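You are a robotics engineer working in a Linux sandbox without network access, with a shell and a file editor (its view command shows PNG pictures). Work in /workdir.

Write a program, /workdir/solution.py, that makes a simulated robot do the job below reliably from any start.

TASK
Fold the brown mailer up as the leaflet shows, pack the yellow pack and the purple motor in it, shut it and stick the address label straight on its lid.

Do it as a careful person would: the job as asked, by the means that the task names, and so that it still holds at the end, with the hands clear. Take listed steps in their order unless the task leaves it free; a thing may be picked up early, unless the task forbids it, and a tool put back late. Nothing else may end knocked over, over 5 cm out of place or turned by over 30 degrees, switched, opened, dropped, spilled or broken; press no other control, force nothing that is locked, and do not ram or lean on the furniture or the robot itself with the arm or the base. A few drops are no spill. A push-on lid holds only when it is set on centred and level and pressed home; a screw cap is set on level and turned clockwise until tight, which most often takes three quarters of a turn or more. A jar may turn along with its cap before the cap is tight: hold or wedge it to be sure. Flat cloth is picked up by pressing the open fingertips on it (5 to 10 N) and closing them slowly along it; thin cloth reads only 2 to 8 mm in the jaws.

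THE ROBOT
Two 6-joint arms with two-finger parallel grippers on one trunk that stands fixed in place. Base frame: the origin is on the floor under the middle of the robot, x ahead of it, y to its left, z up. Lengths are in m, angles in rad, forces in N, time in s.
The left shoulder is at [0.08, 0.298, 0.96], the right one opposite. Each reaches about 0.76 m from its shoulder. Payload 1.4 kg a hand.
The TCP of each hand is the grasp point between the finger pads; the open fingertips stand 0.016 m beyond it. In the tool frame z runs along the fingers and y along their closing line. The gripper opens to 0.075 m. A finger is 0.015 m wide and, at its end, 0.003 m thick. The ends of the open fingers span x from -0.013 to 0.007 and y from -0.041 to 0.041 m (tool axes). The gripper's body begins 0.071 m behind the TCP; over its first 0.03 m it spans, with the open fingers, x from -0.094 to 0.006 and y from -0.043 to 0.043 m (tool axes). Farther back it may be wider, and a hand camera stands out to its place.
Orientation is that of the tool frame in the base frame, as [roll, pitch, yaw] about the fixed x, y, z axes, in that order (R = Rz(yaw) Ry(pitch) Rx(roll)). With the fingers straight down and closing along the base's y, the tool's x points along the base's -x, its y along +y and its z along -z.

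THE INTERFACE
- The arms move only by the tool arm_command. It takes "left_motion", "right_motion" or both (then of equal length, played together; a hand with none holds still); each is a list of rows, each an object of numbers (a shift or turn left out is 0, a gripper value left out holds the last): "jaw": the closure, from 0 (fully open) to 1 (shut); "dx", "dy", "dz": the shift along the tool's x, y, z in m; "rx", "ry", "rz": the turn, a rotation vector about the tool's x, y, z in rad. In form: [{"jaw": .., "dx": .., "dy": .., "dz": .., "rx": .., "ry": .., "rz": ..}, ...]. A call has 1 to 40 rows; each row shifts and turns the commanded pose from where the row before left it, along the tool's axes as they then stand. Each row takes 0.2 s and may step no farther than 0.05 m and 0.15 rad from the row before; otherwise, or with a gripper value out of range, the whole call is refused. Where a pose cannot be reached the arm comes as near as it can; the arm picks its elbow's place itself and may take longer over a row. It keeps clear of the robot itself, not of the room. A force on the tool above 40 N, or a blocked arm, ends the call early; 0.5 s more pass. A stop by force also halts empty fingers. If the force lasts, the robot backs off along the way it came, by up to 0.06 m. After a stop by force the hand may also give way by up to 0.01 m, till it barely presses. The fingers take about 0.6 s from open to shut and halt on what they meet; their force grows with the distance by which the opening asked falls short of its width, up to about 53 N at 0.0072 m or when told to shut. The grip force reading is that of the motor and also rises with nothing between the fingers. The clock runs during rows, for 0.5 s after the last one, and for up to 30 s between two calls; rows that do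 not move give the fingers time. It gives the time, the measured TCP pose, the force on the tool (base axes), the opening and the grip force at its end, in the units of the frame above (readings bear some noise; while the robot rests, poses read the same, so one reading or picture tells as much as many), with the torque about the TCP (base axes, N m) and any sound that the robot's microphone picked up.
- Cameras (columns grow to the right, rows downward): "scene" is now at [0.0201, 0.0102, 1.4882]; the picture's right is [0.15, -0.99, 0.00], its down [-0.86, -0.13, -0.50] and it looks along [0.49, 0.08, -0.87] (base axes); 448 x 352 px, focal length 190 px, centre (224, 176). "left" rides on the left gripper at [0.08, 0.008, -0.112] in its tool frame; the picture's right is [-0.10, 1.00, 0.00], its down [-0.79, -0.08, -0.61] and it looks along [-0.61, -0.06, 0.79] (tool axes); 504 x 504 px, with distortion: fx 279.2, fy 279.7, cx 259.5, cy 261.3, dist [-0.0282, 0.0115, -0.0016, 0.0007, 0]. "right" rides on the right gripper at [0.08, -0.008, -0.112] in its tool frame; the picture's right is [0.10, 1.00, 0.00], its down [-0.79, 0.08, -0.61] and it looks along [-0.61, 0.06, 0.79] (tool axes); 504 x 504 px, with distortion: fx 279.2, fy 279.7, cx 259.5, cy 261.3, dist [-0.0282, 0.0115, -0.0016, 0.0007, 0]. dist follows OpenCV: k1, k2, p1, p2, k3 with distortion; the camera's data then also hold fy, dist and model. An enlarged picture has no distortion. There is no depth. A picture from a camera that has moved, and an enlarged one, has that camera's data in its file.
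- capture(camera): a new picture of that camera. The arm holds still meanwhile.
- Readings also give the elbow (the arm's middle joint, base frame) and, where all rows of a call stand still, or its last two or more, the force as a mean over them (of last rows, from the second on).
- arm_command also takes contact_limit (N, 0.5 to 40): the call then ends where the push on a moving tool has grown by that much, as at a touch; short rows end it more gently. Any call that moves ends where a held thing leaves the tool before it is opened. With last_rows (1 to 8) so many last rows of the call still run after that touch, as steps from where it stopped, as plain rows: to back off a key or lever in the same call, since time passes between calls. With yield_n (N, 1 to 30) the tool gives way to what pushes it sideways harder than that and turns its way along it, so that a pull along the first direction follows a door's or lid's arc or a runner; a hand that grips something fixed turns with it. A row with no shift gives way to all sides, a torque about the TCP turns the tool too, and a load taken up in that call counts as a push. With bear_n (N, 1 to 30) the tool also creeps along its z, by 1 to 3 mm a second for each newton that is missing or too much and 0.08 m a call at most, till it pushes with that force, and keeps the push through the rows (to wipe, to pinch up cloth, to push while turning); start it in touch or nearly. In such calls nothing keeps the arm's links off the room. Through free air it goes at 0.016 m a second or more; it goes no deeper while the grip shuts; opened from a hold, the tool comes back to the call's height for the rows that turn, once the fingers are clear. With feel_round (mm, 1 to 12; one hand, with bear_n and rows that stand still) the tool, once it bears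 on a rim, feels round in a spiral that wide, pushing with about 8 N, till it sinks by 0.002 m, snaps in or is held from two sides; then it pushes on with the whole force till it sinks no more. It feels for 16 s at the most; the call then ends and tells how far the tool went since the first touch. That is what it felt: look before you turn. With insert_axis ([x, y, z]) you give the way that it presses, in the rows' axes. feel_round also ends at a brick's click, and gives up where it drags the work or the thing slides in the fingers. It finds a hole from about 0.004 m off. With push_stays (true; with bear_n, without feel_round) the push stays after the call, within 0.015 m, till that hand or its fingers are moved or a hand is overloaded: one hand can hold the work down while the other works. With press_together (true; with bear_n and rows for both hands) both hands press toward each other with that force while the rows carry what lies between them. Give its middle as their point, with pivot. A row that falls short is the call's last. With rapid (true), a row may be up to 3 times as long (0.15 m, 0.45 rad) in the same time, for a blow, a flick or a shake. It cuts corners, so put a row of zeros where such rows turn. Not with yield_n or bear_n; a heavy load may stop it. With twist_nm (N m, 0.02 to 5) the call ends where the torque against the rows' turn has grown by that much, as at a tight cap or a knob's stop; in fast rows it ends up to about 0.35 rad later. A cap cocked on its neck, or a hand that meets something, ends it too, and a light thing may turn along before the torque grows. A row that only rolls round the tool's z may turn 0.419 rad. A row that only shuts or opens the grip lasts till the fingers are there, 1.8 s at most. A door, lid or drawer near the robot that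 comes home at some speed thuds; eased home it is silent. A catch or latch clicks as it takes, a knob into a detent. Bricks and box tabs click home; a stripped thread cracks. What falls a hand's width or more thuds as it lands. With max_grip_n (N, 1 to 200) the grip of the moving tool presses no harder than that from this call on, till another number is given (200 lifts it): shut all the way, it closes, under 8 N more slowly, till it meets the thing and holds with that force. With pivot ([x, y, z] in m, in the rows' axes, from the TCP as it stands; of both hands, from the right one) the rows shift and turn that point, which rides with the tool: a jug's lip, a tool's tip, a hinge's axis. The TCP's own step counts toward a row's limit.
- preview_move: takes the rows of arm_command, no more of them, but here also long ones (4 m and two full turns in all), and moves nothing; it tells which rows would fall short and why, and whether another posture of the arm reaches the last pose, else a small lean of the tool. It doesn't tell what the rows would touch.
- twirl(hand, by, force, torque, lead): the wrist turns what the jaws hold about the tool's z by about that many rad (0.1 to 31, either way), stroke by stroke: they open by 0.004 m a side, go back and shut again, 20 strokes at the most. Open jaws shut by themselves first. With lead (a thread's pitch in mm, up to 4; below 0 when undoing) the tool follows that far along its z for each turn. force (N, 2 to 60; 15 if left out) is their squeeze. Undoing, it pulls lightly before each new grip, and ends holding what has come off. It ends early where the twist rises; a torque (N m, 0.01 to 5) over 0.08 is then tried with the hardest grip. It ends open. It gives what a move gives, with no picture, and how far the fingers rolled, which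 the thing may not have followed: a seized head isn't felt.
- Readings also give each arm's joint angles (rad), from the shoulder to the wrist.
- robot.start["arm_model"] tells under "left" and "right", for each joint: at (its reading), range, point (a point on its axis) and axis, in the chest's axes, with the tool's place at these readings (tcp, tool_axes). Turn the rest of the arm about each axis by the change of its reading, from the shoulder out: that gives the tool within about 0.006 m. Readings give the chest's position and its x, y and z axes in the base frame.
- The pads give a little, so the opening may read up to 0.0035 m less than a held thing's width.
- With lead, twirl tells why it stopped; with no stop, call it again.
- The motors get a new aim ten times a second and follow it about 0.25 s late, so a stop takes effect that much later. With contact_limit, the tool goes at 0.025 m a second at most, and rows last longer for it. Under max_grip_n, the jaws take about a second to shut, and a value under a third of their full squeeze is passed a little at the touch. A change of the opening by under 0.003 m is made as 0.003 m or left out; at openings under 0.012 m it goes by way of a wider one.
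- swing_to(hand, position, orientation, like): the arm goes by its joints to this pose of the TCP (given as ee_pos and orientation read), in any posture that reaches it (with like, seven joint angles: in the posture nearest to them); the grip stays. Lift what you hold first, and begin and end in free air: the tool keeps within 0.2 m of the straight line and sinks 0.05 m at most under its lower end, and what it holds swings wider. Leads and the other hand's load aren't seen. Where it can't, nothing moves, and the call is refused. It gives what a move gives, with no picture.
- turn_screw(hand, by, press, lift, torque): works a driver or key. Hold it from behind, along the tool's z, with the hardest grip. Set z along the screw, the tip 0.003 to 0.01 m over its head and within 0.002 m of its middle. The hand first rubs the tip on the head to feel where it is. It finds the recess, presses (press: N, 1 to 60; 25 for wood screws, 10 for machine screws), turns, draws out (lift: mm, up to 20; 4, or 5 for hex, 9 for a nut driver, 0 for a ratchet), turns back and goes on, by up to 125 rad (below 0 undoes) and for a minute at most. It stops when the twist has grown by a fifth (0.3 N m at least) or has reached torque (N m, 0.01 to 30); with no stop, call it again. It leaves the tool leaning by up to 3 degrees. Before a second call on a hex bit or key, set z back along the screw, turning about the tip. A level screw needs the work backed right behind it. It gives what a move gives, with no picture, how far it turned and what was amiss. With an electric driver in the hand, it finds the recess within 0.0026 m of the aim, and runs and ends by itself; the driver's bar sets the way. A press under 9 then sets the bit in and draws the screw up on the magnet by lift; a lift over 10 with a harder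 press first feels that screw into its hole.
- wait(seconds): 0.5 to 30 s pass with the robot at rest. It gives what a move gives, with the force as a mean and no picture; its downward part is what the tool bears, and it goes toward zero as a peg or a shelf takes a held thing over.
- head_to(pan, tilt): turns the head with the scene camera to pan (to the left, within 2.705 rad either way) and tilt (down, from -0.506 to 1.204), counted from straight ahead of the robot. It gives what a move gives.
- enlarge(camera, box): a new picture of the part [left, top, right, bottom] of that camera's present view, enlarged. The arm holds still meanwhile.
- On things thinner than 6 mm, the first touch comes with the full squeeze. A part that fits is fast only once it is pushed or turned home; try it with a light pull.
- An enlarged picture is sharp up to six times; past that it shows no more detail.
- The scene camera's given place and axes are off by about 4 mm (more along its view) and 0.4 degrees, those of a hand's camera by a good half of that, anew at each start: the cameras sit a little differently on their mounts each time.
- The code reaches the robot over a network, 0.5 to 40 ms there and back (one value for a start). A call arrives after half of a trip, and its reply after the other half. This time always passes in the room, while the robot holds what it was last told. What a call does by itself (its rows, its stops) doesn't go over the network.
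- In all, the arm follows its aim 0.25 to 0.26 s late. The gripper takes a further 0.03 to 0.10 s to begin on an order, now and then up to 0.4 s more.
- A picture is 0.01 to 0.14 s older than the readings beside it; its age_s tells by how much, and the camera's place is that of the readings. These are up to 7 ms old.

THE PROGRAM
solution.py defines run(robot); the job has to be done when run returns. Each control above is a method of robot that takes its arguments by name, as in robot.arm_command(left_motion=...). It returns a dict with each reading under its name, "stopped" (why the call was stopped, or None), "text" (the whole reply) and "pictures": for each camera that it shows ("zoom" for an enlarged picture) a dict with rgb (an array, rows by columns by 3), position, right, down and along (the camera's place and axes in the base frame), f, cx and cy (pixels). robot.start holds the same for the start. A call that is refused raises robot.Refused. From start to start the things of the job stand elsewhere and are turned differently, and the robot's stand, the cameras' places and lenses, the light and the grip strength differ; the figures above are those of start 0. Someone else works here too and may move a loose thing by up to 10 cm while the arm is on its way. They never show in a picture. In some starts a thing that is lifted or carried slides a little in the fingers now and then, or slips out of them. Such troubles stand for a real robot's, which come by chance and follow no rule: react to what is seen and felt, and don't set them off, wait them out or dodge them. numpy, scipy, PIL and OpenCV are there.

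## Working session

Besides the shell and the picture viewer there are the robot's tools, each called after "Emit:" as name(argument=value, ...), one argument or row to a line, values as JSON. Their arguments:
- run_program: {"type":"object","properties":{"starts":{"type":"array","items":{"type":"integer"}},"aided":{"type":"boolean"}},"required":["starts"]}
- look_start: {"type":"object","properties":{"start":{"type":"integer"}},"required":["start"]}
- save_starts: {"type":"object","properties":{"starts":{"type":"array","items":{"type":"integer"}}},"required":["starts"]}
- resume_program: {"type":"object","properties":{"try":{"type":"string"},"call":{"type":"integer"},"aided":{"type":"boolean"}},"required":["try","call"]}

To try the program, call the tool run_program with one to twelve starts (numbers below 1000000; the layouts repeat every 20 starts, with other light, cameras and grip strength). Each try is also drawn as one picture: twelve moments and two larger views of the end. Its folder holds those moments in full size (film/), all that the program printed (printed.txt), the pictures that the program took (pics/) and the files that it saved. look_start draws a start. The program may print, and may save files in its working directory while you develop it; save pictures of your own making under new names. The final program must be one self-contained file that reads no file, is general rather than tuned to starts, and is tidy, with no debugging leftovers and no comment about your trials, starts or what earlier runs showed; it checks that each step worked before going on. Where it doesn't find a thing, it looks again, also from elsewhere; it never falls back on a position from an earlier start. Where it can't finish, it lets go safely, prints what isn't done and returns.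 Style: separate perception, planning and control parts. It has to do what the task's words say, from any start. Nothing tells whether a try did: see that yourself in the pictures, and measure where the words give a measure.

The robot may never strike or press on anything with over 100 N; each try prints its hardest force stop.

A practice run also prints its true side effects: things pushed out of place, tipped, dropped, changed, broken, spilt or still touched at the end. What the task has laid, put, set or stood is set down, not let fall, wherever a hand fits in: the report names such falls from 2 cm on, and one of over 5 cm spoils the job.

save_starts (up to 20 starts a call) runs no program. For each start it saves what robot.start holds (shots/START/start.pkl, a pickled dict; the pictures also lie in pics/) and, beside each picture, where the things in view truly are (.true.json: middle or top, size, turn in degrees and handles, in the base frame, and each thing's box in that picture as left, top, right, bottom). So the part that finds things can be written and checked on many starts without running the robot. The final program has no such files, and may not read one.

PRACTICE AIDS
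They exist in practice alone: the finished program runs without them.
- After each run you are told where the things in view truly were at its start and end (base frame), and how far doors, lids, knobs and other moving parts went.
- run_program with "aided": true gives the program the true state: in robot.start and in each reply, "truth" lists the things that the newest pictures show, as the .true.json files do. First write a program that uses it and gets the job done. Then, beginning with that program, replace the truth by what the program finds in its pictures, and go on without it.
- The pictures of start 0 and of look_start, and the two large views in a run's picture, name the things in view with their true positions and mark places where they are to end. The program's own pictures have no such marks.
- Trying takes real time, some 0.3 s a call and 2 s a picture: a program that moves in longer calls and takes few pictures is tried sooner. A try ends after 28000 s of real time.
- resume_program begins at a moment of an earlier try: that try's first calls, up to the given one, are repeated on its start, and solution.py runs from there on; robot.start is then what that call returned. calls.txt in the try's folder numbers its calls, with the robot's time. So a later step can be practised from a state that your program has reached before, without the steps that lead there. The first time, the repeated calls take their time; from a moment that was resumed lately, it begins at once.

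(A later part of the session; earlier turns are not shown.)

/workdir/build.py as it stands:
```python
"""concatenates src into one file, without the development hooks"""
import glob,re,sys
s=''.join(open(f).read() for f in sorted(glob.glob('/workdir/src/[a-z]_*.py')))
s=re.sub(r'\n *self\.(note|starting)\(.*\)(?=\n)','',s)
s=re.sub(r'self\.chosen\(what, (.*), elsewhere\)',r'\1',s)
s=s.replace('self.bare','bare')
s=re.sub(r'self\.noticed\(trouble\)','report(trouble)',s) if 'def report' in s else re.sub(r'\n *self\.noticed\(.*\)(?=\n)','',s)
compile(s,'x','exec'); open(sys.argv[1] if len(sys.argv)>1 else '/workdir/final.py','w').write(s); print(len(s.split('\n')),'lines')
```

```bash
cd /workdir && python build.py && sed -n 1,480p final.py
```

```text
2714 lines
import copy
import re
from collections import Counter
from contextlib import suppress
from dataclasses import dataclass
from functools import cached_property

import cv2
import numpy as np
from scipy.optimize import least_squares
from scipy.sparse.csgraph import dijkstra
from scipy.spatial.distance import cdist
from scipy.spatial.transform import Rotation

HANDS = ("left", "right")
X, Y, Z = np.eye(3)
rad = np.radians


class Trouble(Exception):
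    """A step did not go as planned."""


class NoRoom(Trouble):
    """The arms have no way to do a step as things stand."""


class Postponed(Trouble):
    """Something else was done first, or has changed; the step has to be planned anew."""


# ======================================================================================
# Geometry
# ======================================================================================
def other_than(hand):
    return HANDS[hand == "left"]


def unit(v):
    v = np.asarray(v, float)
    return v / np.linalg.norm(v)


def cross(a, b):
    return np.array([a[1] * b[2] - a[2] * b[1], a[2] * b[0] - a[0] * b[2], a[0] * b[1] - a[1] * b[0]])


def rot(turn):
    """Rotation matrix of a rotation vector, or of a stack of them."""
    turn = np.asarray(turn, float)
    return cv2.Rodrigues(turn)[0] if turn.ndim == 1 else Rotation.from_rotvec(turn).as_matrix()


def rotvec(R):
    w = 0.5 * np.array([R[2, 1] - R[1, 2], R[0, 2] - R[2, 0], R[1, 0] - R[0, 1]])
    s, c = np.sqrt(w @ w), 0.5 * (R[0, 0] + R[1, 1] + R[2, 2] - 1)
    if c < -0.9:
        return Rotation.from_matrix(R).as_rotvec()
    return w if s < 1e-9 else w * np.arctan2(s, c) / s


def dot(a, b):
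    return (a * b).sum(-1)


def vec(x, y, z):
    return np.stack(np.broadcast_arrays(x, y, z), -1).astype(float)


def turned(R, v):
    return (R @ np.asarray(v, float)[..., None])[..., 0]


def pose(p=(0, 0, 0), R=np.eye(3)):
    """A 4 x 4 pose, or a stack of them."""
    T = np.zeros(np.broadcast_shapes(np.shape(p)[:-1], np.shape(R)[:-2]) + (4, 4))
    T[..., :3, :3], T[..., :3, 3], T[..., 3, 3] = R, p, 1
    return T


def twist(x):
    """Pose of a shift followed by a rotation vector."""
    return pose(x[..., :3], rot(x[..., 3:6]))


def twist_of(T):
    return np.r_[T[:3, 3], rotvec(T[:3, :3])]


def inv(T):
    R = np.swapaxes(T[..., :3, :3], -1, -2)
    return pose(-turned(R, T[..., :3, 3]), R)


def apply(T, P):
    """Points carried by a pose; a stack of poses gives a stack of point sets."""
    P = np.asarray(P, float)
    if P.ndim == 1:
        return T[..., :3, :3] @ P + T[..., :3, 3]
    return P @ np.swapaxes(T[..., :3, :3], -1, -2) + T[..., None, :3, 3]


def turn_about(point, turn):
    R = rot(turn)
    return pose(point - turned(R, point), R)


def shifted(T, d):
    return pose(T[..., :3, 3] + d, T[..., :3, :3])


def blend(A, B, s, point=(0, 0, 0)):
    """The pose a share s of the way from A to B, with the given tool point going straight."""
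    R = A[:3, :3] @ rot(s * rotvec(A[:3, :3].T @ B[:3, :3]))
    return pose((1 - s) * apply(A, point) + s * apply(B, point) - R @ point, R)


def axes(z, x=None, y=None):
    """Tool axes with the fingers along z and the tool's x (or y) as near as can be to the given way."""
    z = unit(z)
    x = cross(y, z) if x is None else np.asarray(x, float)
    x = unit(x - z * (x @ z))
    return np.column_stack([x, cross(z, x), z])


def wrap(a):
    return (a + np.pi) % (2 * np.pi) - np.pi


def yaw_of(T):
    return np.arctan2(T[..., 1, 0], T[..., 0, 0])


def sin(degrees):
    return np.sin(rad(degrees))


def cos(degrees):
    return np.cos(rad(degrees))


def aim(heading, tilt, roll):
    """Tool axes, fingers down: the tool's x toward `roll`, then the tips swung toward `heading` (degrees)."""
    upright = np.stack([vec(cos(roll), sin(roll), 0), vec(sin(roll), -cos(roll), 0), vec(0, 0, -1 + 0 * roll)], -1)
    return rot(vec(sin(heading) * rad(tilt), -cos(heading) * rad(tilt), 0)) @ upright


DOWN = aim(0, 0, 180)


# ======================================================================================
# Arm model
# ======================================================================================
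JOINTS = [0, 1, 3, 4, 5, 6]
SHOULDER_OUT, UPPER_ARM, FOREARM, FOREARM_BEND, WRIST = 0.02, 0.264, 0.2522, 0.2402, 0.074
TCP_FROM_WRIST = np.array([0.044, 0, 0.1663])
LINK_MASS = np.array([0, 1.4, 1.0, 0.45, 0.4, 0.75])
JOINT_FLEX = rad([0, 0.04, 0.04, 0.4, 0.4, 0.4])      # rad per N m, beyond the encoders
JOINT_STIFFNESS = np.array([80.0, 80.0, 80.0, 10.0, 10.0, 10.0])
USUAL_ERRORS = np.repeat([0.006, 0.06, 0.007, 0.006, 0.003, 0.004], 3)
HOME_POSTURE = rad([0, 18, 87, 75, 90, 0])


class Arm:
    """Kinematics of one arm: as its motors read it, and as it truly stands after calibration.

    All methods take one pose or set of joint angles, or a stack of them."""

    def __init__(self, start, hand):
        model = start["arm_model"][hand]
        self.hand, self.side = hand, 1.0 if hand == "left" else -1.0
        self.range = np.array(model["range"])[JOINTS]
        self.base = np.r_[model["point"][0][:2], model["point"][1][2]] + start["chest position"]
        self.set_errors(np.zeros(18))

    def set_errors(self, x):
        """x: six joint offsets, the twist of the arm as a whole and that of its camera on the mount."""
        self.errors = np.array(x)
        foot = pose([0.4, 0, 0.8])
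        self.offset, self.foot, self.mount = self.errors[:6], foot @ twist(x[6:12]) @ inv(foot), twist(x[12:18])
        bent = HOME_POSTURE + self.offset + self._sag(*self.chain(HOME_POSTURE))
        self.shift = (self.chain(HOME_POSTURE)[0] - self.chain(bent)[0])[:3, 3]

    def calibrate(self, q, seen):
        """Finds the errors from readings of the joints and the poses at which the camera saw the tool then.

        Gives how far (m) the two still lie apart."""
        def misfit(x):
            self.set_errors(x * USUAL_ERRORS)
            off = inv(np.array(seen)) @ self.true_pose(np.array(q)) @ self.mount
            return np.r_[off[:, :3, 3].ravel() / 0.001, Rotation.from_matrix(off[:, :3, :3]).as_rotvec().ravel() / 0.006, x]
        left_over = misfit(least_squares(misfit, self.errors / USUAL_ERRORS, loss="soft_l1").x)[:3 * len(q)]
        return 0.001 * np.median(np.linalg.norm(left_over.reshape(-1, 3), axis=1))

    def chain(self, q):
        """Tool pose, joint points and joint axes at these joint angles."""
        q, s = np.moveaxis(np.asarray(q, float), -1, 0)[..., None], self.side
        out = np.cos(q[0]) * X - s * np.sin(q[0]) * Y
        across = np.cross(Z, out)
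        along = lambda pitch: np.sin(pitch) * out + np.cos(pitch) * Z
        shoulder = self.base + SHOULDER_OUT * out
        elbow = shoulder + UPPER_ARM * along(q[1])
        knuckle = elbow + FOREARM * along(q[1] + q[2] - FOREARM_BEND)
        ahead, below = along(q[1] + q[2] + q[3]), along(q[1] + q[2] + q[3] + np.pi / 2)
        wrist = knuckle + WRIST * ahead
        z = np.sin(q[4]) * ahead - s * np.cos(q[4]) * across
        x = np.cos(q[5]) * below - s * np.sin(q[5]) * np.cross(z, below)
        R = np.stack([x, np.cross(z, x), z], -1)
        points = np.stack([self.base + 0 * out, shoulder, elbow, knuckle, wrist, wrist], -2)
        spins = np.stack([0 * out - s * Z, across, across, across, -s * below, -s * z], -2)
        return pose(wrist + R @ TCP_FROM_WRIST, R), points, spins

    def solve(self, T):
        """Joint angles of the bare chain for a pose; out of reach, the elbow's lies under its range."""
        s, x, z = self.side, T[..., :3, 0], T[..., :3, 2]
        wrist = T[..., :3, 3] - T[..., :3, :3] @ TCP_FROM_WRIST - self.base
        yaw = np.arctan2(wrist[..., 1], wrist[..., 0])
        out = np.cos(yaw)[..., None] * X + np.sin(yaw)[..., None] * Y
        pitch = np.arctan2(-z[..., 2], dot(z, out)) + np.pi / 2
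        pitch = np.where(pitch < 0, pitch + 2 * np.pi, pitch)
        below = np.cos(pitch)[..., None] * out - np.sin(pitch)[..., None] * Z
        r, h = dot(wrist, out) - SHOULDER_OUT - WRIST * np.sin(pitch), wrist[..., 2] - WRIST * np.cos(pitch)
        c = (r * r + h * h - UPPER_ARM ** 2 - FOREARM ** 2) / (2 * UPPER_ARM * FOREARM)
        bend = np.arccos(np.clip(c, -1, 1))
        q1 = np.arctan2(r, h) - np.arctan2(FOREARM * np.sin(bend), UPPER_ARM + FOREARM * np.cos(bend))
        q2 = bend + FOREARM_BEND - np.maximum(c - 1, 0) * 10
        return np.stack([-s * yaw, q1, q2, pitch - q1 - q2, np.arccos(np.clip(-s * dot(z, np.cross(Z, out)), -1, 1)),
                         np.arctan2(-s * dot(x, np.cross(z, below)), dot(x, below))], -1)

    @staticmethod
    def _sag(T, P, A):
        com = np.concatenate([P[..., :1, :], (P[..., 1:5, :] + P[..., 2:, :]) / 2,
                              (T @ [-0.044, 0, -0.09, 1])[..., None, :3]], -2)
        further = np.triu(np.ones((6, 6))) * LINK_MASS
        lever = further @ com - further.sum(1)[:, None] * P
        return JOINT_FLEX * 9.81 * (A[..., 1] * lever[..., 0] - A[..., 0] * lever[..., 1])

    def deviation(self, q):
        """How far the joints truly stand from these readings: their offsets, their sag under the links' weight, and
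        a bounded part that keeps the tool's place true at the home posture."""
        T, P, A = self.chain(q + self.offset)
        jacobian = np.concatenate([np.cross(A, T[..., None, :3, 3] - P), A], -1)
        normal = jacobian @ np.swapaxes(jacobian, -1, -2) + 1e-8 * np.eye(6)
        part = np.linalg.solve(normal, jacobian[..., :3] @ self.shift[:, None])[..., 0]
        return self.offset + self._sag(T, P, A) + part / np.maximum(np.abs(part).max(-1, keepdims=True) / 0.155, 1)

    def true_pose(self, q):
        return self.foot @ self.chain(q + self.deviation(q))[0]

    def joints_for(self, T, rounds=4):
        """Motor readings at which the tool truly stands at T."""
        q = true = self.solve(inv(self.foot) @ T)
        for _ in range(rounds):
            q = true - self.deviation(q)
        return q

    def slack(self, q):
        """How far, in rad, these joint angles lie inside the range in which the arm works well."""
        low = np.maximum(self.range[:, 0], [-2, -0.15, 0.62, -2, 0.3, -3])
        high = np.minimum(self.range[:, 1], [2, 2, 2.8, 2, np.pi - 0.3, 3])
        return np.minimum(q - low, high - q).min(-1)

    def torques(self, q, force, point):
        """Joint torques with which the tool pushes with this force at a tool point."""
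        T, P, A = self.chain(q + self.deviation(q))
        reach = (turned(T[..., :3, :3], point) + T[..., :3, 3])[..., None, :] - P
        return turned(np.cross(A, reach), force)

    def lead(self, q, force, point):
        """How far the motors' aim must lead for such a push."""
        return self.torques(q, force, point) * (1 / JOINT_STIFFNESS + JOINT_FLEX)


# ======================================================================================
# The mailer: its panels, in the frame of its base (x to the right, y to the lid, z up)
# ======================================================================================
CARD = 0.003
BACK_CREASE = np.array([0, 0.0515, 0])
HINGES = {"base": None, "front": ("base", (0, -0.0515, 0), -X), "back": ("base", (0, 0.0515, 0), X),
          "lid": ("back", (0, 0.1165, 0), X), "tuck": ("lid", (0, 0.216, 0), X)}


def both_halves(half):
    return np.array(half + [(-u, v) for u, v in half[::-1]])


OUTLINES = {"base": both_halves([(0.083, -0.0515), (0.083, 0.0515)]),
            "front": both_halves([(0.080, -0.1165), (0.080, -0.0515)]),
            "back": both_halves([(0.080, 0.0515), (0.080, 0.1165)]),
            "lid": both_halves([(0.0724, 0.1165), (0.0724, 0.216)]),
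            "tuck": both_halves([(0.068, 0.216), (0.067, 0.255), (0.062, 0.269), (0.050, 0.275)])}
EAR = np.array([(0.080, 0.0545), (0.1272, 0.0545), (0.1272, 0.099), (0.103, 0.1135), (0.080, 0.1135)])
for side, tag in ((-1, "L"), (1, "R")):
    for name, parent, crease, outline in (
            ("front_ear", "front", 0.080, EAR * (1, -1)), ("back_ear", "back", 0.080, EAR),
            ("outer", "base", 0.083, [(0.083, -0.053), (0.148, -0.053), (0.148, 0.053), (0.083, 0.053)]),
            ("top", "outer" + tag, 0.148, [(0.148, -0.049), (0.155, -0.049), (0.155, 0.049), (0.148, 0.049)]),
            ("inner", "top" + tag, 0.155, [(0.155, -0.049), (0.2182, -0.0455), (0.2182, 0.0455), (0.155, 0.049)]),
            ("wing", "lid", 0.0724, [(0.0724, 0.118), (0.095, 0.124), (0.115, 0.140), (0.128, 0.162), (0.128, 0.19),
                                     (0.0724, 0.209)])):
        HINGES[name + tag] = (parent, (side * crease, 0, 0), -side * Y)
        OUTLINES[name + tag] = np.array(outline) * (side, 1)


def fold(name, angle):
    _, point, axis = HINGES[name]
    return turn_about(np.array(point), np.multiply.outer(rad(angle), axis))


def panel_pose(name, angles):
    """Carries points of the flat blank to where they lie on this panel at these fold angles (degrees)."""
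    if name == "base":
        return np.eye(4)
    return panel_pose(HINGES[name][0], angles) @ fold(name, angles[name])


def beyond(outline, P):
    """How far points lie outside a convex outline; inside it, less than zero."""
    edge = np.roll(outline, -1, 0) - outline
    normal = np.c_[edge[:, 1], -edge[:, 0]] / np.linalg.norm(edge, axis=1)[:, None]
    normal *= np.sign(dot(normal, outline - outline.mean(0)))[:, None]
    return np.max([P[..., 0] * x + P[..., 1] * y - level for (x, y), level in zip(normal, dot(normal, outline))], 0)


def spread_over(outline, gap=0.009):
    """Points along the rim of a panel and over its face."""
    rim = [np.linspace(a, b, int(np.linalg.norm(b - a) / gap) + 1, endpoint=False)
           for a, b in zip(outline, np.roll(outline, -1, 0))]
    grid = np.stack(np.meshgrid(*[np.arange(a, b, 1.6 * gap) for a, b in zip(outline.min(0), outline.max(0))]), -1)
    P = np.vstack(rim + [grid[beyond(outline, grid) < -0.006]])
    return np.c_[P, np.zeros(len(P))]


PANEL_POINTS = {name: spread_over(outline) for name, outline in OUTLINES.items()}


# ======================================================================================
# Perception: pictures
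# ======================================================================================
BOARD_COLOUR = np.float32([74, 103, 88])


def balanced(rgb):
    """A picture without its camera's colour cast and exposure, as far as the green board in it tells them."""
    r, g, b = cv2.split(rgb)
    board = rgb[(r * b < 0.7 * g * g) & (r < 0.86 * g) & (g > 30)]
    gain = BOARD_COLOUR / (np.median(board, 0) if len(board) > 1500 else BOARD_COLOUR)
    tinted = np.clip((262 - g[..., None]) / 70, 0, 1)       # the highlights come out white under any cast
    return rgb * gain[1] * (gain / gain[1]) ** tinted


class View:
    """A picture, the pose of its camera, and maps of what its pixels look like."""

    def __init__(self, picture):
        turn = np.column_stack([picture[axis] for axis in ("right", "down", "along")])
        self.T = pose(picture["position"], Rotation.from_matrix(turn).as_matrix())
        self.focal = np.array([picture["f"], picture.get("fy", picture["f"])])
        self.centre, self.distortion = np.array([picture["cx"], picture["cy"]]) - 0.5, picture.get("dist")
        self.rgb = balanced(cv2.GaussianBlur(picture["rgb"].astype(np.float32), (0, 0), 0.6))
        self.size = np.array(self.rgb.shape[1::-1])
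        r, g, b = cv2.split(self.rgb)
        self.light = np.log(cv2.morphologyEx(r, cv2.MORPH_OPEN, np.ones((3, 3))) + 15)
        total = r + g + b + 30
        self.yellow = cv2.morphologyEx(np.uint8((1.5 * g - b - 0.5 * r > 0.11 * total) & (r > g)), cv2.MORPH_OPEN, np.ones((3, 3))) > 0
        self.purple = (0.8 * r + 0.2 * b - g > 0.022 * total) & (b - g > 0.05 * total)
        self.white = (np.minimum(r, b) > 0.81 * self.rgb.max(-1)) & (g > 1.35 * BOARD_COLOUR[1])
        self.card = np.clip(8 * (2 * r - g - b) / total, -1, 1) * ~(self.yellow | self.purple)      # -1 on the board
        self.green = (self.card < -0.8) & (g > 1.04 * b)

    def pixels(self, P):
        P = apply(inv(self.T), P)
        x, y = np.moveaxis(P[..., :2] / np.maximum(P[..., 2:], 0.01), -1, 0)
        if self.distortion is not None:
            k1, k2, p1, p2, _ = self.distortion
            r = np.minimum(x * x + y * y, 4)
            gain = 1 + k1 * r + k2 * r * r + 2 * (p1 * y + p2 * x)
            x, y = x * gain + p2 * r, y * gain + p1 * r
        return np.stack([x, y], -1) * self.focal + self.centre

    def shows(self, pixels, margin=3):
        return ((pixels > margin) & (pixels < self.size - 1 - margin)).all(-1)

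    def on_level(self, pixels, z):
        """Where the rays of these pixels meet a level plane."""
        ray = turned(self.T[:3, :3], vec(*np.moveaxis((pixels - self.centre) / self.focal, -1, 0), 1))
        return self.T[:3, 3] + ray * (z - self.T[2, 3]) / ray[..., 2:]


def paint(shape, polygons):
    """An image in which convex polygons are filled with their numbers, from one on."""
    image = np.zeros(shape, np.uint8)
    for number, corners in enumerate(polygons, 1):
        cv2.fillConvexPoly(image, cv2.convexHull(np.int32(corners * 8)), number, cv2.LINE_8, 3)
    return image


def sample(image, pixels):
    flat = np.float32(pixels).reshape(-1, pixels.shape[-2], 2)
    return cv2.remap(image, flat, None, cv2.INTER_LINEAR, borderMode=cv2.BORDER_REPLICATE).reshape(pixels.shape[:-1])


# ======================================================================================
# Perception: the mailer's pose and fold angles
# ======================================================================================
FOLDS = list(HINGES)[1:]


def edge_samples(gap=0.008):
    """Points along the panels' edges: their panel, place and outward way, and whether the card is cut or creased there."""
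    found = []
    for k, name in enumerate(HINGES):
        outline = OUTLINES[name]
        for a, b in zip(outline, np.roll(outline, -1, 0)):
            count, out = int(np.linalg.norm(b - a) / gap), unit([b[1] - a[1], a[0] - b[0]])
            for p in a + np.outer((np.arange(count) + 0.5) / max(count, 1), b - a):
                cut = all(beyond(OUTLINES[other], p) > 0.001 for other in HINGES if other != name)
                found.append((k, [*p, 0], [*out * np.sign(out @ (p - outline.mean(0))), 0], cut))
    return map(np.array, zip(*found))


EDGE_PANEL, EDGE_POINT, EDGE_OUT, EDGE_CUT = edge_samples()
PANEL_CORNERS = {name: np.c_[outline, np.zeros(len(outline))] for name, outline in OUTLINES.items()}


class Outline:
    """How a view would show the mailer, for a stack of poses and of fold angles."""

    def __init__(self, view, box, angles):
        self.view, poses = view, {"base": box}
        for name, angle in zip(FOLDS, angles.T):
            poses[name] = poses[HINGES[name][0]] @ fold(name, angle)
        self.poses = list(poses.values())

    def _carried(self, shift):
        P = EDGE_POINT + shift
        return np.concatenate([apply(T, P[EDGE_PANEL == k]) for k, T in enumerate(self.poses)], 1)

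    def trace(self):
        """Of each edge point: its pixel, the outward way there, half the width of the card's rim, and whether it shows."""
        view, P = self.view, self._carried(0)
        self.middle = view.pixels(P)
        along, out, up = (view.pixels(self._carried(shift * CARD / 2)) - self.middle for shift in (np.cross(Z, EDGE_OUT), EDGE_OUT, Z))
        across = along[..., ::-1] * (1, -1) / (np.linalg.norm(along, axis=-1, keepdims=True) + 1e-9)
        self.out = across * np.sign(dot(across, out))[..., None]
        self.length, self.shown = np.linalg.norm(along, axis=-1) * 0.016 / CARD, view.shows(self.middle)
        near = np.zeros(P.shape[:2])
        for k, (name, T) in enumerate(zip(HINGES, self.poses)):
            into = inv(T)
            eye, Q = apply(into, view.T[:3, 3])[:, None], apply(into, P)
            near[:, EDGE_PANEL == k] = np.sign(eye[..., 2])
            behind = np.nonzero((Q[..., 2] * np.sign(eye[..., 2]) < -0.001) & self.shown)
            eye, Q = eye[behind[0], 0], Q[behind]
            self.shown[behind] = beyond(OUTLINES[name], Q + (eye - Q) * Q[:, 2:] / (Q - eye)[:, 2:]) > 0.001
        self.face = near * dot(up, self.out)
        return self

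    def evidence(self, offset=0.0):
        """How much the picture looks like the card's edge at an offset from each point: against the board, and at all."""
        def fall(image, at, span):
            ends = [sample(image, self.middle + (offset + at + step)[..., None] * self.out) for step in (-span, span)]
            return ends[0] - ends[1], np.minimum(ends[0], -ends[1])

        view, rim = self.view, np.abs(self.face)
        on_board = np.clip(2 * fall(view.card, rim, 3)[1], 0, 1) * np.maximum(fall(view.card, rim, 1.2)[0], 0) / 2
        down, up = fall(view.light, self.face, 1.2)[0], -fall(view.light, rim, 1.2)[0]
        step = np.maximum(np.maximum(down, 0) + np.maximum(up, 0) - 0.04, 0)
        return on_board * self.shown, step / (step + 0.2) * self.shown

    def covered(self):
        """For each candidate: the card that it covers, less the board, and how well its panels part light from shade."""
        view, found = self.view, []
        corners = [apply(T, PANEL_CORNERS[name]) for name, T in zip(HINGES, self.poses)]
        depth = np.array([np.linalg.norm(P.mean(1) - view.T[:3, 3], axis=1) for P in corners]).T
        card, light = (cv2.resize(image, None, fx=0.5, fy=0.5, interpolation=cv2.INTER_AREA) for image in (view.card, view.light))
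        on_card = np.flatnonzero(card > 0.5)
        light = light.take(on_card) - light.take(on_card).mean()
        for polygons, order in zip(zip(*[view.pixels(P) / 2 - 0.25 for P in corners]), np.argsort(-depth)):
            drawn = paint(card.shape, [polygons[k] for k in order])
            panel = drawn.take(on_card)
```

```bash
cd /workdir && sed -n 480,930p final.py
```

```text
            panel = drawn.take(on_card)
            found.append(cv2.mean(card, drawn)[0] * cv2.countNonZero(drawn) + 0.5 * (np.bincount(panel, light) ** 2 / (np.bincount(panel) + 20)).sum())
        return 4 * np.array(found)

    def score(self):
        """Adds the edges that each candidate meets; those that fall on one another count as one."""
        on_board, at_all = self.trace().evidence()
        weight, crowd = self.length * self.shown * np.where(EDGE_CUT, 1, 0.3), []
        for cells, w in zip(np.int32(np.clip(self.middle, 0, self.view.size - 1) / 2), weight):
            image = np.zeros(self.view.size // 2, np.float32)
            np.add.at(image, tuple(cells.T), w.astype(np.float32))
            crowd.append(cv2.GaussianBlur(image, (7, 7), 1.5)[tuple(cells.T)] * 1.8)
        return self.covered() + 4 * dot(weight / np.maximum(crowd, 1), 0.5 * on_board + at_all - 0.35 * EDGE_CUT)


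def fit_edges(view, placed, spread, reaches):
    """Values, each about as small as its spread, at which the edges of the placed mailer meet those in the picture.

    Also gives how far, in pixels, each edge point that shows against the board is left off."""
    x, steps = np.zeros(len(spread)), np.vstack([0 * spread, np.diag(spread * 1e-3)])
    for reach in reaches:
        outline, offsets = Outline(view, *placed(x[None])).trace(), np.arange(-reach, reach + 0.1, 0.5)[:, None]
        on_board, at_all = outline.evidence(offsets)
        strength = on_board + 0.5 * at_all * EDGE_CUT * (reach < 6)
        peak = np.clip((strength * np.exp(-0.7 * (offsets / reach) ** 2)).argmax(0), 1, len(offsets) - 2)
        every = np.arange(len(peak))
        a, b, c = (strength[peak + k, every] for k in (-1, 0, 1))
        off = offsets[peak, 0] + 0.25 * (c - a) / (2 * b - a - c + 1e-6) * (b >= np.maximum(a, c))
        trust = np.where((b > 0.2) & (b >= np.maximum(a, c)), b * b, 0)
        moved = view.pixels(Outline(view, *placed(x + steps))._carried(0))
        slope, change = dot(moved[1:] - moved[0], outline.out).T * 1e3, np.zeros(len(x))
        for scale in (1, 0.5, 0.25, 0.25):
            weight = trust / (1 + ((off - slope @ change) / (scale * reach)) ** 2) / (0.6 * reach) ** 2
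            change = np.linalg.solve(slope.T * weight @ slope + np.eye(len(x)), slope.T * weight @ off - x / spread)
        x = x + change * spread
    return x, np.where((on_board[peak, every] > 0.3) & (trust > 0), off - slope @ change, np.nan)


# The mailer's state: the place of its back crease (x, y), its yaw, how far its base is tipped, and its fold angles.
STATE = ["x", "y", "yaw", "tip"] + FOLDS
SIDE_PARTS = ("outer", "top", "inner")
TIPPINGS = [(tip, back) for back in range(0, 61, 3) for tip in (0, back)]      # it lies on its base or on its lid
SIDE_SHAPES = [(0, 0, 0), (25, 0, 5), (45, 10, 10), (48, 35, 20), (51, 52, 62), (70, 60, 70), (90, 70, 108), (90, 90, 90)]


def state_of(scene):
    tip = np.degrees(np.arcsin(-scene.box[2, 1]))
    return np.r_[apply(scene.box, BACK_CREASE)[:2], np.degrees(yaw_of(scene.box)), tip, [scene.angles[name] for name in FOLDS]]


def mailer_at(states, floor):
    x, y, yaw, tip = states.T[:4]
    return pose(vec(x, y, floor), rot(vec(0, 0, rad(yaw))) @ rot(vec(-rad(tip), 0, 0))) @ pose(-BACK_CREASE), states[:, 4:]


def mailer_mask(view, scene, names=HINGES):
    return paint(view.card.shape, [view.pixels(apply(scene.panel(name), PANEL_CORNERS[name])) for name in names]) > 0


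def varied(state, names, values):
    """The state as it is, and with each of these values for the named parts."""
    states = np.tile(state, (len(values) + 1, 1))
    states[1:, [STATE.index(name) for name in names]] = np.reshape(values, (len(values), -1))
    return states


def centred(view, states, floor):
    """The best of these states of the mailer, once each has its middle on that of the card in the picture."""
    def middle(image):
        return view.on_level(np.vstack([np.argwhere(image[::3, ::3])[:, ::-1] * 3, view.size / 2]), floor)[:, :2].mean(0)

    if (view.card > 0.8).sum() < 1000:
        raise Trouble("the mailer is not in sight")
    for _ in range(2):
        poses = Outline(view, *mailer_at(states, floor)).poses
        shapes = zip(*[view.pixels(apply(T, PANEL_CORNERS[name])) for name, T in zip(HINGES, poses)])
        states[:, :2] += middle(view.card > 0.8) - np.array([middle(paint(view.card.shape, shape)) for shape in shapes])
    return states[np.argmax(Outline(view, *mailer_at(states, floor)).covered())]


def fit_blank(view, placed, spread, reach):
    """As fit_edges for the flat blank, which has to show well."""
    x, off = fit_edges(view, lambda x: (placed(x), np.zeros((len(x), len(FOLDS)))), spread, np.r_[np.geomspace(reach, 2, 7).round(), 2])
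    if np.isfinite(off).sum() < 45 or np.nanmedian(np.abs(off)) > 0.4:
        raise Trouble("the flat mailer does not show well")
    return x


def follow_mailer(view, scene, doubt):
    """The scene as the picture shows it, and how well it does. The doubt tells, for each part of the state, how far
    from the given scene it may well be."""
    expected, doubt = state_of(scene), np.array([doubt[name] for name in STATE])
    loose = [name for name, d in zip(STATE, doubt) if d > 2]

    def merit(states, score=Outline.score):
        return score(Outline(view, *mailer_at(states, scene.floor))) - 150 * np.log1p(((states - expected) / doubt) ** 2).sum(1)

    def best(state, names, values, score=Outline.score):
        states = varied(state, names, values)
        return states[np.argmax(merit(states, score))]

    def placed(state, size):
        for k in 2 * (0, 1, 2):
            state = best(state, [STATE[k]], state[k] + np.arange(-7, 8) * size * (0.02, 0.02, 7)[k], Outline.covered)
        return state

    def folded(state):
        if "tip" in loose:
            state = best(state, ("tip", "back"), TIPPINGS)
        for name in sorted(set(loose) & set(FOLDS), key=STATE.index):
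            if "outer" in name:
                state = best(state, [part + name[-1] for part in SIDE_PARTS], SIDE_SHAPES)
            near = state[STATE.index(name)] + np.arange(-20, 21, 4)
            state = best(state, [name], near if name[:-1] in SIDE_PARTS else np.arange(-40 if "ear" in name else -20, 125, 3 if name in ("back", "lid") else 5))
        return state

    def refined(state, reaches=(5, 3, 2)):
        spread = np.minimum(doubt, np.r_[0.005, 0.005, 3, 3, [4] * len(FOLDS)])
        return state + fit_edges(view, lambda x: mailer_at(state + x, scene.floor), spread, reaches)[0]

    choices = [varied(expected, ["yaw"], expected[2] + np.arange(-40, 41, 10)), varied(expected, ("tip", "back"), TIPPINGS)]
    moved = [centred(view, states, scene.floor) for states in choices[:1 + ("tip" in loose)]]
    found = [refined(state) for state in (expected, folded(expected), *[placed(state, 0.2) for state in (expected, *moved)])]
    state = found[np.argmax(merit(np.array(found)))]
    for _ in range(2):
        state = folded(state)
        found += [refined(state), refined(placed(state, 0.15))]
        state = found[-2 + np.argmax(merit(np.array(found[-2:])))]
    states = refined(found[np.argmax(merit(np.array(found)))], (3, 2))[None]
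    box, angles = mailer_at(states, scene.floor)
    return scene.but(box[0], **dict(zip(FOLDS, angles[0]))), merit(states)[0]


# ======================================================================================
# Perception: the board, the goods and the label
# ======================================================================================
def block(low, high):
    return np.array(np.meshgrid(*zip(low, high))).reshape(3, -1).T


SIZES = {"pack": np.array([0.056, 0.04, 0.026]), "motor": np.array([0.072, 0.066, 0.036]), "feeder": np.array([0.12, 0.142, 0.076])}
MOTOR_BODY = np.array([(0.023 * cos(a) - 0.013, 0.023 * sin(a), z) for a in range(0, 360, 20) for z in (-0.018, 0.002)])
MOTOR_PLUG = block((0.01, -0.013, -0.012), (0.028, 0.013, 0))
LABEL = block((-0.03, -0.04, 0), (0.03, 0.04, 0))
LABEL_ON_FEEDER = pose([0, -0.031, 0.037])
FEEDER_BODY = block((-0.06, -0.016, -0.075), (0.06, 0.102, 0))


def blobs(mask, least):
    """The pixels of each patch of a mask that is large enough, the largest first."""
    _, numbers, stats, _ = cv2.connectedComponentsWithStats(np.uint8(mask))
    return [np.argwhere(numbers == k)[:, ::-1] for k in np.argsort(-stats[:, 4]) if k and stats[k, 4] >= least]


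def closed(mask, size):
    return cv2.morphologyEx(np.uint8(mask), cv2.MORPH_CLOSE, cv2.getStructuringElement(cv2.MORPH_ELLIPSE, (int(size) | 1,) * 2)) > 0


def find_board(view, z):
    """The corners of the green board, or None."""
    found = blobs(cv2.morphologyEx(np.uint8(view.green), cv2.MORPH_OPEN, np.ones((5, 5))), 2000)
    if not found:
        return None
    P = view.on_level(np.vstack([pixels for pixels in found if len(pixels) > 0.2 * len(found[0])]), z)
    return np.c_[cv2.boxPoints(cv2.minAreaRect(np.float32(P[:, :2]))), [z] * 4]


def fit_shape(view, parts, middle, yaws):
    """The level pose at which the parts of a thing, each corners and a map of the pixels that speak for them, fit best,
    and how well (up to 1). The search starts with the first part at this middle."""
    def poses(values):
        return pose(vec(*values.T[:2], middle[2]), rot(vec(0, 0, rad(values[:, 2])))) @ pose(-parts[0][0].mean(0))

    def tally(T):
        masks = [(paint(image.shape, [view.pixels(apply(T, corners))]), image) for corners, image in parts]
        return np.sum([np.array([cv2.mean(image, mask)[0], 1]) * cv2.countNonZero(mask) for mask, image in masks], 0)

    def best(values):
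        score = np.array([tally(T)[0] for T in poses(values)])
        return values[np.argmax(score)]

    found = best(np.array([(*middle[:2], yaw) for yaw in yaws]))
    for step in np.vstack([np.diag([0.002, 0.002, 5]) * size for size in (1, 0.5, 0.25, 0.15)]):
        found = best(found + np.outer([0, -1, 1, -2, 2, -3, 3], step))
    T = poses(found[None])[0]
    score, area = tally(T)
    return T, score / max(area, 1)


def find_item(view, name, scene):
    """The pose of the pack or the motor on the board or in the mailer, or None."""
    per_metre = view.focal[0] / (view.T[2, 3] - scene.floor)
    colour = (view.yellow if name == "pack" else view.purple) & view.bench & ~view.hidden
    pixels = np.argwhere(colour)[:, ::-1]
    _, _, _, densest = cv2.minMaxLoc(cv2.blur(np.float32(colour), (int(0.04 * per_metre),) * 2))
    places = view.on_level(np.vstack([densest, pixels]), scene.floor)
    pixels = pixels[np.linalg.norm(places[1:] - places[0], axis=1) < 0.06]
    if len(pixels) < ((0.02 if name == "pack" else 0.009) * per_metre) ** 2:
        return None
    corners = block(-SIZES[name] / 2, SIZES[name] / 2) if name == "pack" else MOTOR_BODY
    middle = view.on_level((pixels.min(0) + pixels.max(0)) / 2, scene.floor + (SIZES[name][2] - CARD) / 2 + corners[:, 2].mean())
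    middle = middle + CARD * Z * (scene.off_mailer(middle[None])[0] < 0)
    before = [part for part, T in scene.raised.items() if apply(inv(T), middle)[2] * apply(inv(T), view.T[:3, 3])[2] < 0]
    against = np.float32(np.abs(view.card) > 0.7) * ~mailer_mask(view, scene, before)
    body = paint(colour.shape, [pixels]) > 0
    parts = [(corners, np.where(body, 1, -against))]
    if name == "motor":
        middle = apply(fit_shape(view, parts, middle, [0])[0], corners.mean(0))
        parts.append((MOTOR_PLUG, np.where(view.white & ~body, 1, -against)))
    T, fit = fit_shape(view, parts, middle, range(0, 360, 10))
    return T if fit > 0.3 else None


def find_label(view, z, over, on_feeder=True):
    """The pose of the label, which lies at this height over an area, or None."""
    per_metre = view.focal[0] / (view.T[2, 3] - z)
    white = closed(view.white, 0.012 * per_metre)
    parts = [(LABEL, np.float32(2 * white - 1))]
    if on_feeder:
        parts.append((FEEDER_BODY, np.float32(np.where(view.green, -0.3, 0.3) * ~white)))
    middles = [view.on_level(pixels.mean(0), z) for pixels in blobs(white, (0.035 * per_metre) ** 2)]
    found = [fit_shape(view, parts, middle, range(0, 360, 15)) for middle in middles if beyond(over[:, :2], middle) < 0.02]
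    T, fit = max(found, key=lambda pair: pair[1], default=(None, 0))
    return T if fit > 0.2 else None


# ======================================================================================
# Planning: room for the arms
# ======================================================================================
TIP = np.array([0, 0, 0.016])
FULL_OPENING, FINGER_END, FINGER_LENGTH, FINGER_SPREAD, FINGER_WEDGE = 0.075, 0.003, 0.087, 0.8, 0.30
# Balls that cover the wrist and the forearm: how far along the link from the knuckle, how far off it, radius.
WRIST_BALLS = np.array([(0.076, -0.004, 0.032), (0.069, 0.077, 0.03), (0.04, 0.045, 0.028)])
FOREARM_BALLS = np.array([(-0.005, 0, 0.046), (0.04, 0.012, 0.037), (0.088, 0.028, 0.052), (0.14, 0.03, 0.046),
                          (0.19, 0.02, 0.048), (0.243, 0.019, 0.072)])
BALL_RADIUS = np.r_[WRIST_BALLS[:, 2], FOREARM_BALLS[:, 2]]
TRUNK_FRONT, TRUNK_TOP = 0.17, 0.865
BEHIND_BOARD = 0.05        # the leaflet stands this far behind the board
PLENTY, WANTED_ROOM = 0.03, 0.02


def coordinates(T, P):
    """The x, y and z that points have in the frames of a stack of poses."""
    into = np.float32(inv(T)[..., :3, :])
    return np.moveaxis(into[..., :3] @ np.float32(np.swapaxes(P, -1, -2)) + into[..., 3:], -2, 0)


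def hand_room(T, P, opening, tips_may_touch=True):
    """Room between points and a hand at these poses."""
    x, y, z = coordinates(T, P)
    y, s = np.abs(y), 0.016 - z
    across = y - np.float32(opening / 2)
    room = np.maximum(np.maximum(np.maximum(-s, s - FINGER_LENGTH), x - 0.007),
                      np.maximum((-0.01 - FINGER_SPREAD * s - x) * 0.73, np.maximum((across - FINGER_END - FINGER_WEDGE * s) * 0.96, -across)))
    if tips_may_touch:
        room += np.clip(0.014 - 0.3 * s, 0, 0.014) * (1 + np.maximum(room, 0) / 0.004)
    behind = s > (0.055 if tips_may_touch else 0)
    x, y, s = x[behind], y[behind], s[behind]
    body = np.maximum(np.maximum(np.abs(x + 0.044) - 0.05, y - 0.044), np.abs(s - 0.102) - 0.015)
    housing = np.maximum(np.sqrt((x + 0.044) ** 2 + y * y) - 0.032, np.abs(s - 0.16) - 0.05)
    camera = np.sqrt((x - 0.082) ** 2 + y * y + (s - 0.132) ** 2) - 0.026
    stalk = np.maximum(np.sqrt(y * y + (s - 0.136) ** 2) - 0.012, np.abs(x - 0.03) - 0.05)
    room[behind] = np.min([room[behind], body, housing, camera, stalk], 0)
    return room


def finger_corners(opening, s):
    """The outer corners of both fingers, s behind their ends."""
    return [(0.007 - k * (0.017 + FINGER_SPREAD * s), sign * (opening / 2 + FINGER_END + FINGER_WEDGE * s), 0.016 - s)
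            for k in (0, 1) for sign in (-1, 1)]


def hand_parts(opening):
    """The corners of each finger and of the hand's body."""
    fingers = np.array(finger_corners(opening, 0) + finger_corners(opening, FINGER_LENGTH))
    fingers = np.vstack([fingers, np.clip(fingers, (-1, -opening / 2 - 1e-6, -1), (1, opening / 2 + 1e-6, 1))])
    return fingers[fingers[:, 1] < 0], fingers[fingers[:, 1] > 0], block((-0.094, -0.048, -0.13), (0.006, 0.048, -0.071))


def hand_points(opening):
    """Points on the surface of a hand, in the tool frame."""
    P = [p for s in (0, 0.02, 0.04, 0.06, 0.08) for p in finger_corners(opening, s)]
    P += [(x, y, z) for x in (-0.094, -0.044, 0.006) for y in (-0.044, 0, 0.044) for z in (-0.071, -0.101)]
    P += [(0.032 * cos(a) - 0.044, 0.032 * sin(a), z) for a in range(0, 360, 60) for z in (-0.13, -0.17)]
    P += [(0.082 + 0.017 * a, 0.02 * b, -0.116 + 0.017 * c) for a in (-1, 1) for b in (-1, 1) for c in (-1, 1)]
    return np.array(P + [(0.02, 0, -0.12), (0.05, 0, -0.12)])


class Limb:
    """An arm and its hand at a stack of joint angles: where it truly is, or where the robot takes it to be.

    The load is a block in the tool frame."""

    def __init__(self, arm, q, opening, truly=True, load=None):
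        self.q, self.opening, self.load = q, opening, load
        foot = arm.foot if truly else np.eye(4)
        T, P, A = arm.chain(q + arm.deviation(q) if truly else q)
        self.T = foot @ T
        elbow, knuckle, wrist, across = P[:, 2], P[:, 3], P[:, 4], A[:, 1]
        ahead, back = (wrist - knuckle) / WRIST, (elbow - knuckle) / FOREARM
        self.balls = apply(foot, knuckle[:, None] + np.hstack([
            WRIST_BALLS[:, :2] @ np.stack([ahead, np.cross(ahead, across)], 1),
            FOREARM_BALLS[:, :2] @ np.stack([back, np.cross(across, back)], 1)]))
        self.points = apply(self.T, hand_points(opening))

    def carried(self, T):
        limb = copy.copy(self)
        limb.T, limb.balls, limb.points = T @ self.T, apply(T, self.balls), apply(T, self.points)
        return limb

    def room_to_points(self, P, tips_may_touch=True):
        room = np.full(len(self.q), PLENTY)
        if self.load and len(P):
            room = np.minimum(room, block_room(self.T @ self.load[0], self.load[1], P))
        near = P[((P > self.points.min(0).min(0) - PLENTY) & (P < self.points.max(0).max(0) + PLENTY)).all(1)]
        if len(near):
            room = np.minimum(room, hand_room(self.T, near, self.opening, tips_may_touch).min(-1))
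        for k in np.flatnonzero(self.balls[..., 2].min(0) - BALL_RADIUS - PLENTY < P[:, 2].max(initial=0)):
            ball = self.balls[:, k]
            room = np.minimum(room, np.sqrt(np.abs((dot(P, P) - 2 * ball @ P.T).min(1) + dot(ball, ball))) - BALL_RADIUS[k])
        return room

    def room_to_floor(self, z):
        tips = np.clip(0.02 - 0.4 * (TIP[2] - hand_points(self.opening)[:, 2]), 0, 1) + 3 * np.minimum(self.points[..., 2] - z + 0.004, 0)
        low = np.minimum((self.points[..., 2] + tips).min(-1), (self.balls[..., 2] - BALL_RADIUS).min(-1))
        return (np.minimum(low, apply(self.T, block_points(*self.load, 1))[..., 2].min(-1)) if self.load else low) - z

    def room_to_trunk(self):
        def away(P):
            ahead, above = P[..., 0] - TRUNK_FRONT, P[..., 2] - TRUNK_TOP
            return np.hypot(ahead.clip(0), above.clip(0)) + np.maximum(ahead, above).clip(None, 0)
        return np.minimum(away(self.points).min(-1), (away(self.balls) - BALL_RADIUS)[:, :5].min(-1))

    def room_to_limb(self, other):
        apart = self.balls[:, :, None] - other.balls[:, None]
        room = [(np.sqrt(dot(apart, apart)) - BALL_RADIUS - BALL_RADIUS[:, None]).min((1, 2))]
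        for a, b in ((self, other), (other, self)):
            room += [hand_room(a.T, b.points, a.opening, False).min(-1) + 0.004,
                     (hand_room(a.T, b.balls, a.opening, False) - BALL_RADIUS).min(-1)]
        return np.min(room, 0) - 0.002

    def pierces(self, panels):
        """Whether a finger goes through one of the panels, which lie at these poses."""
        edges = apply(self.T, finger_corners(self.opening, 0.012) + finger_corners(self.opening, FINGER_LENGTH))
        through = np.zeros(len(self.q), bool)
        for name, T in panels.items():
            a, b = np.split(((edges.reshape(-1, 3) - T[:3, 3]) @ T[:3, :3]).reshape(edges.shape), 2, 1)
            crossing = a[..., 2] * b[..., 2] < 0
            if crossing.any():
                a, b = a[crossing], b[crossing]
                through[np.nonzero(crossing)[0][beyond(OUTLINES[name], a + (b - a) * a[:, 2:] / (a - b)[:, 2:]) < -0.002]] = True
        return through


def block_points(T, size, gap=0.016):
    """Points on the sides and the top of a block whose middle is at pose T."""
    grid = np.stack(np.meshgrid(*[np.linspace(-0.5, 0.5, int(s / gap) + 2) for s in size]), -1).reshape(-1, 3)
    return apply(T, grid[(np.abs(grid[:, :2]).max(1) > 0.499) | (grid[:, 2] > 0.499)] * size)


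def block_room(T, size, P):
    return np.max([np.abs(along) - length / 2 for along, length in zip(coordinates(T, P), size)], 0).min(-1)


class Scene:
    """What is known of the workplace: the mailer's pose and fold angles, and the blocks around it."""

    def __init__(self, box, angles, blocks, floor, board=None):
        self.box, self.blocks, self.floor, self.board = box, dict(blocks), floor, board
        self.angles = {**dict.fromkeys(HINGES, 0.0), **angles}

    def but(self, box=None, **angles):
        return Scene(self.box if box is None else box, {**self.angles, **angles}, self.blocks, self.floor, self.board)

    def laid_flat(self):
        """The scene once the base, if it stands tipped about its back crease, is pressed down."""
        level = pose(np.r_[apply(self.box, BACK_CREASE)[:2], self.floor], rot(Z * yaw_of(self.box)))
        return self.but(level @ pose(-BACK_CREASE))

    def panel(self, name):
        return self.box @ panel_pose(name, self.angles)

    @cached_property
    def points(self):
        return {name: apply(self.panel(name), P) for name, P in PANEL_POINTS.items()}

    @cached_property
    def raised(self):
        """The poses of the panels that stand up from the board."""
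        return {name: self.panel(name) for name, P in self.points.items() if P[:, 2].max() > self.floor + 0.004}

    @cached_property
    def _distances(self):
        shapes = [(apply(self.panel(name), P) - self.box[:3, 3])[:, :2] * 500 + 250 for name, P in PANEL_CORNERS.items()]
        outside = np.uint8(paint((500, 500), shapes) == 0)
        return (cv2.distanceTransform(outside, cv2.DIST_L2, 5) - cv2.distanceTransform(1 - outside, cv2.DIST_L2, 5)) / 500

    def off_mailer(self, P):
        """How far points lie outside the mailer, as seen from above."""
        return sample(self._distances, (P - self.box[:3, 3])[..., :2] * 500 + 250)

    def on_board(self, P):
        return -beyond(self.board[:, :2], P)

    def holds(self, name):
        return name in self.blocks and beyond(OUTLINES["base"], apply(inv(self.box), self.blocks[name][0][:3, 3])) < 0

    def with_mailer_moved(self, T):
        blocks = {name: (T @ at if self.holds(name) else at, size) for name, (at, size) in self.blocks.items()}
        return Scene(T @ self.box, self.angles, blocks, self.floor, self.board)

    def room_to_move(self, moved):
        """Room of the mailer to the things around it and to the board's rim after each of these moves."""
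        things = np.vstack([block_points(*block) for name, block in self.blocks.items() if not self.holds(name)])
        corners = apply(moved, np.vstack([apply(self.panel(name), P) for name, P in PANEL_CORNERS.items()]))
        return np.min([self.off_mailer(apply(inv(moved), things[things[:, 2] < self.floor + 0.005])).min(-1),
                       self.on_board(corners[:, :4]).min(-1), corners[..., 0].min(-1) - TRUNK_FRONT,
                       self.board[:, 0].max() + BEHIND_BOARD - corners[..., 0].max(-1)], 0)

    def room_on_the_way(self, moves):
        """The same along a series of moves, which may begin in a tight spot."""
        before, *between, after = map(self.room_to_move, moves)
        return np.minimum(after, np.min(between, 0) + 0.008 - np.minimum(before, 0.004))

    def placed(self, name, T):
        """The scene with a block at another pose, or without it."""
        blocks = {**self.blocks, name: (T, SIZES[name])}
        return Scene(self.box, self.angles, {k: block for k, block in blocks.items() if block[0] is not None}, self.floor, self.board)

    def room(self, limb, touched=(), tips_may_touch=True, moved=None):
        """Room of a limb to all but the other arm; the fingers may lie against the touched things.

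        The mailer may be taken as moved, differently for each of the limb's postures."""
        room = np.minimum(limb.room_to_floor(self.floor), limb.room_to_trunk())
        if self.board is not None:
            tips = limb.points[:, :4]
            room = np.min([room, self.board[:, 0].max() + BEHIND_BOARD - limb.points[..., 0].max(-1),
                           np.where(tips[..., 2] < self.floor + 0.006, self.on_board(tips) + 0.03, PLENTY).min(-1)], 0)
        near, apart, things = ([np.zeros((0, 3))] for _ in range(3))
        things += [block_points(*block) for name, block in self.blocks.items() if name not in touched and not self.holds(name)]
        apart += [block_points(*block) for name, block in self.blocks.items() if self.holds(name)]
        for name in self.raised:
            (near if name in touched else apart).append(self.points[name][self.points[name][:, 2] > self.floor + 0.004])
        room = np.minimum(room, limb.room_to_points(np.vstack(things), tips_may_touch))
        limb = limb if moved is None else limb.carried(inv(moved))
        return np.min([room, limb.room_to_points(np.vstack(apart), tips_may_touch), limb.room_to_points(np.vstack(near)) + 0.012,
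                       np.where(limb.pierces({name: T for name, T in self.raised.items() if name not in touched}), -0.005, PLENTY)], 0)


# ======================================================================================
# Planning: hand poses for a piece of work, and routes between them
```

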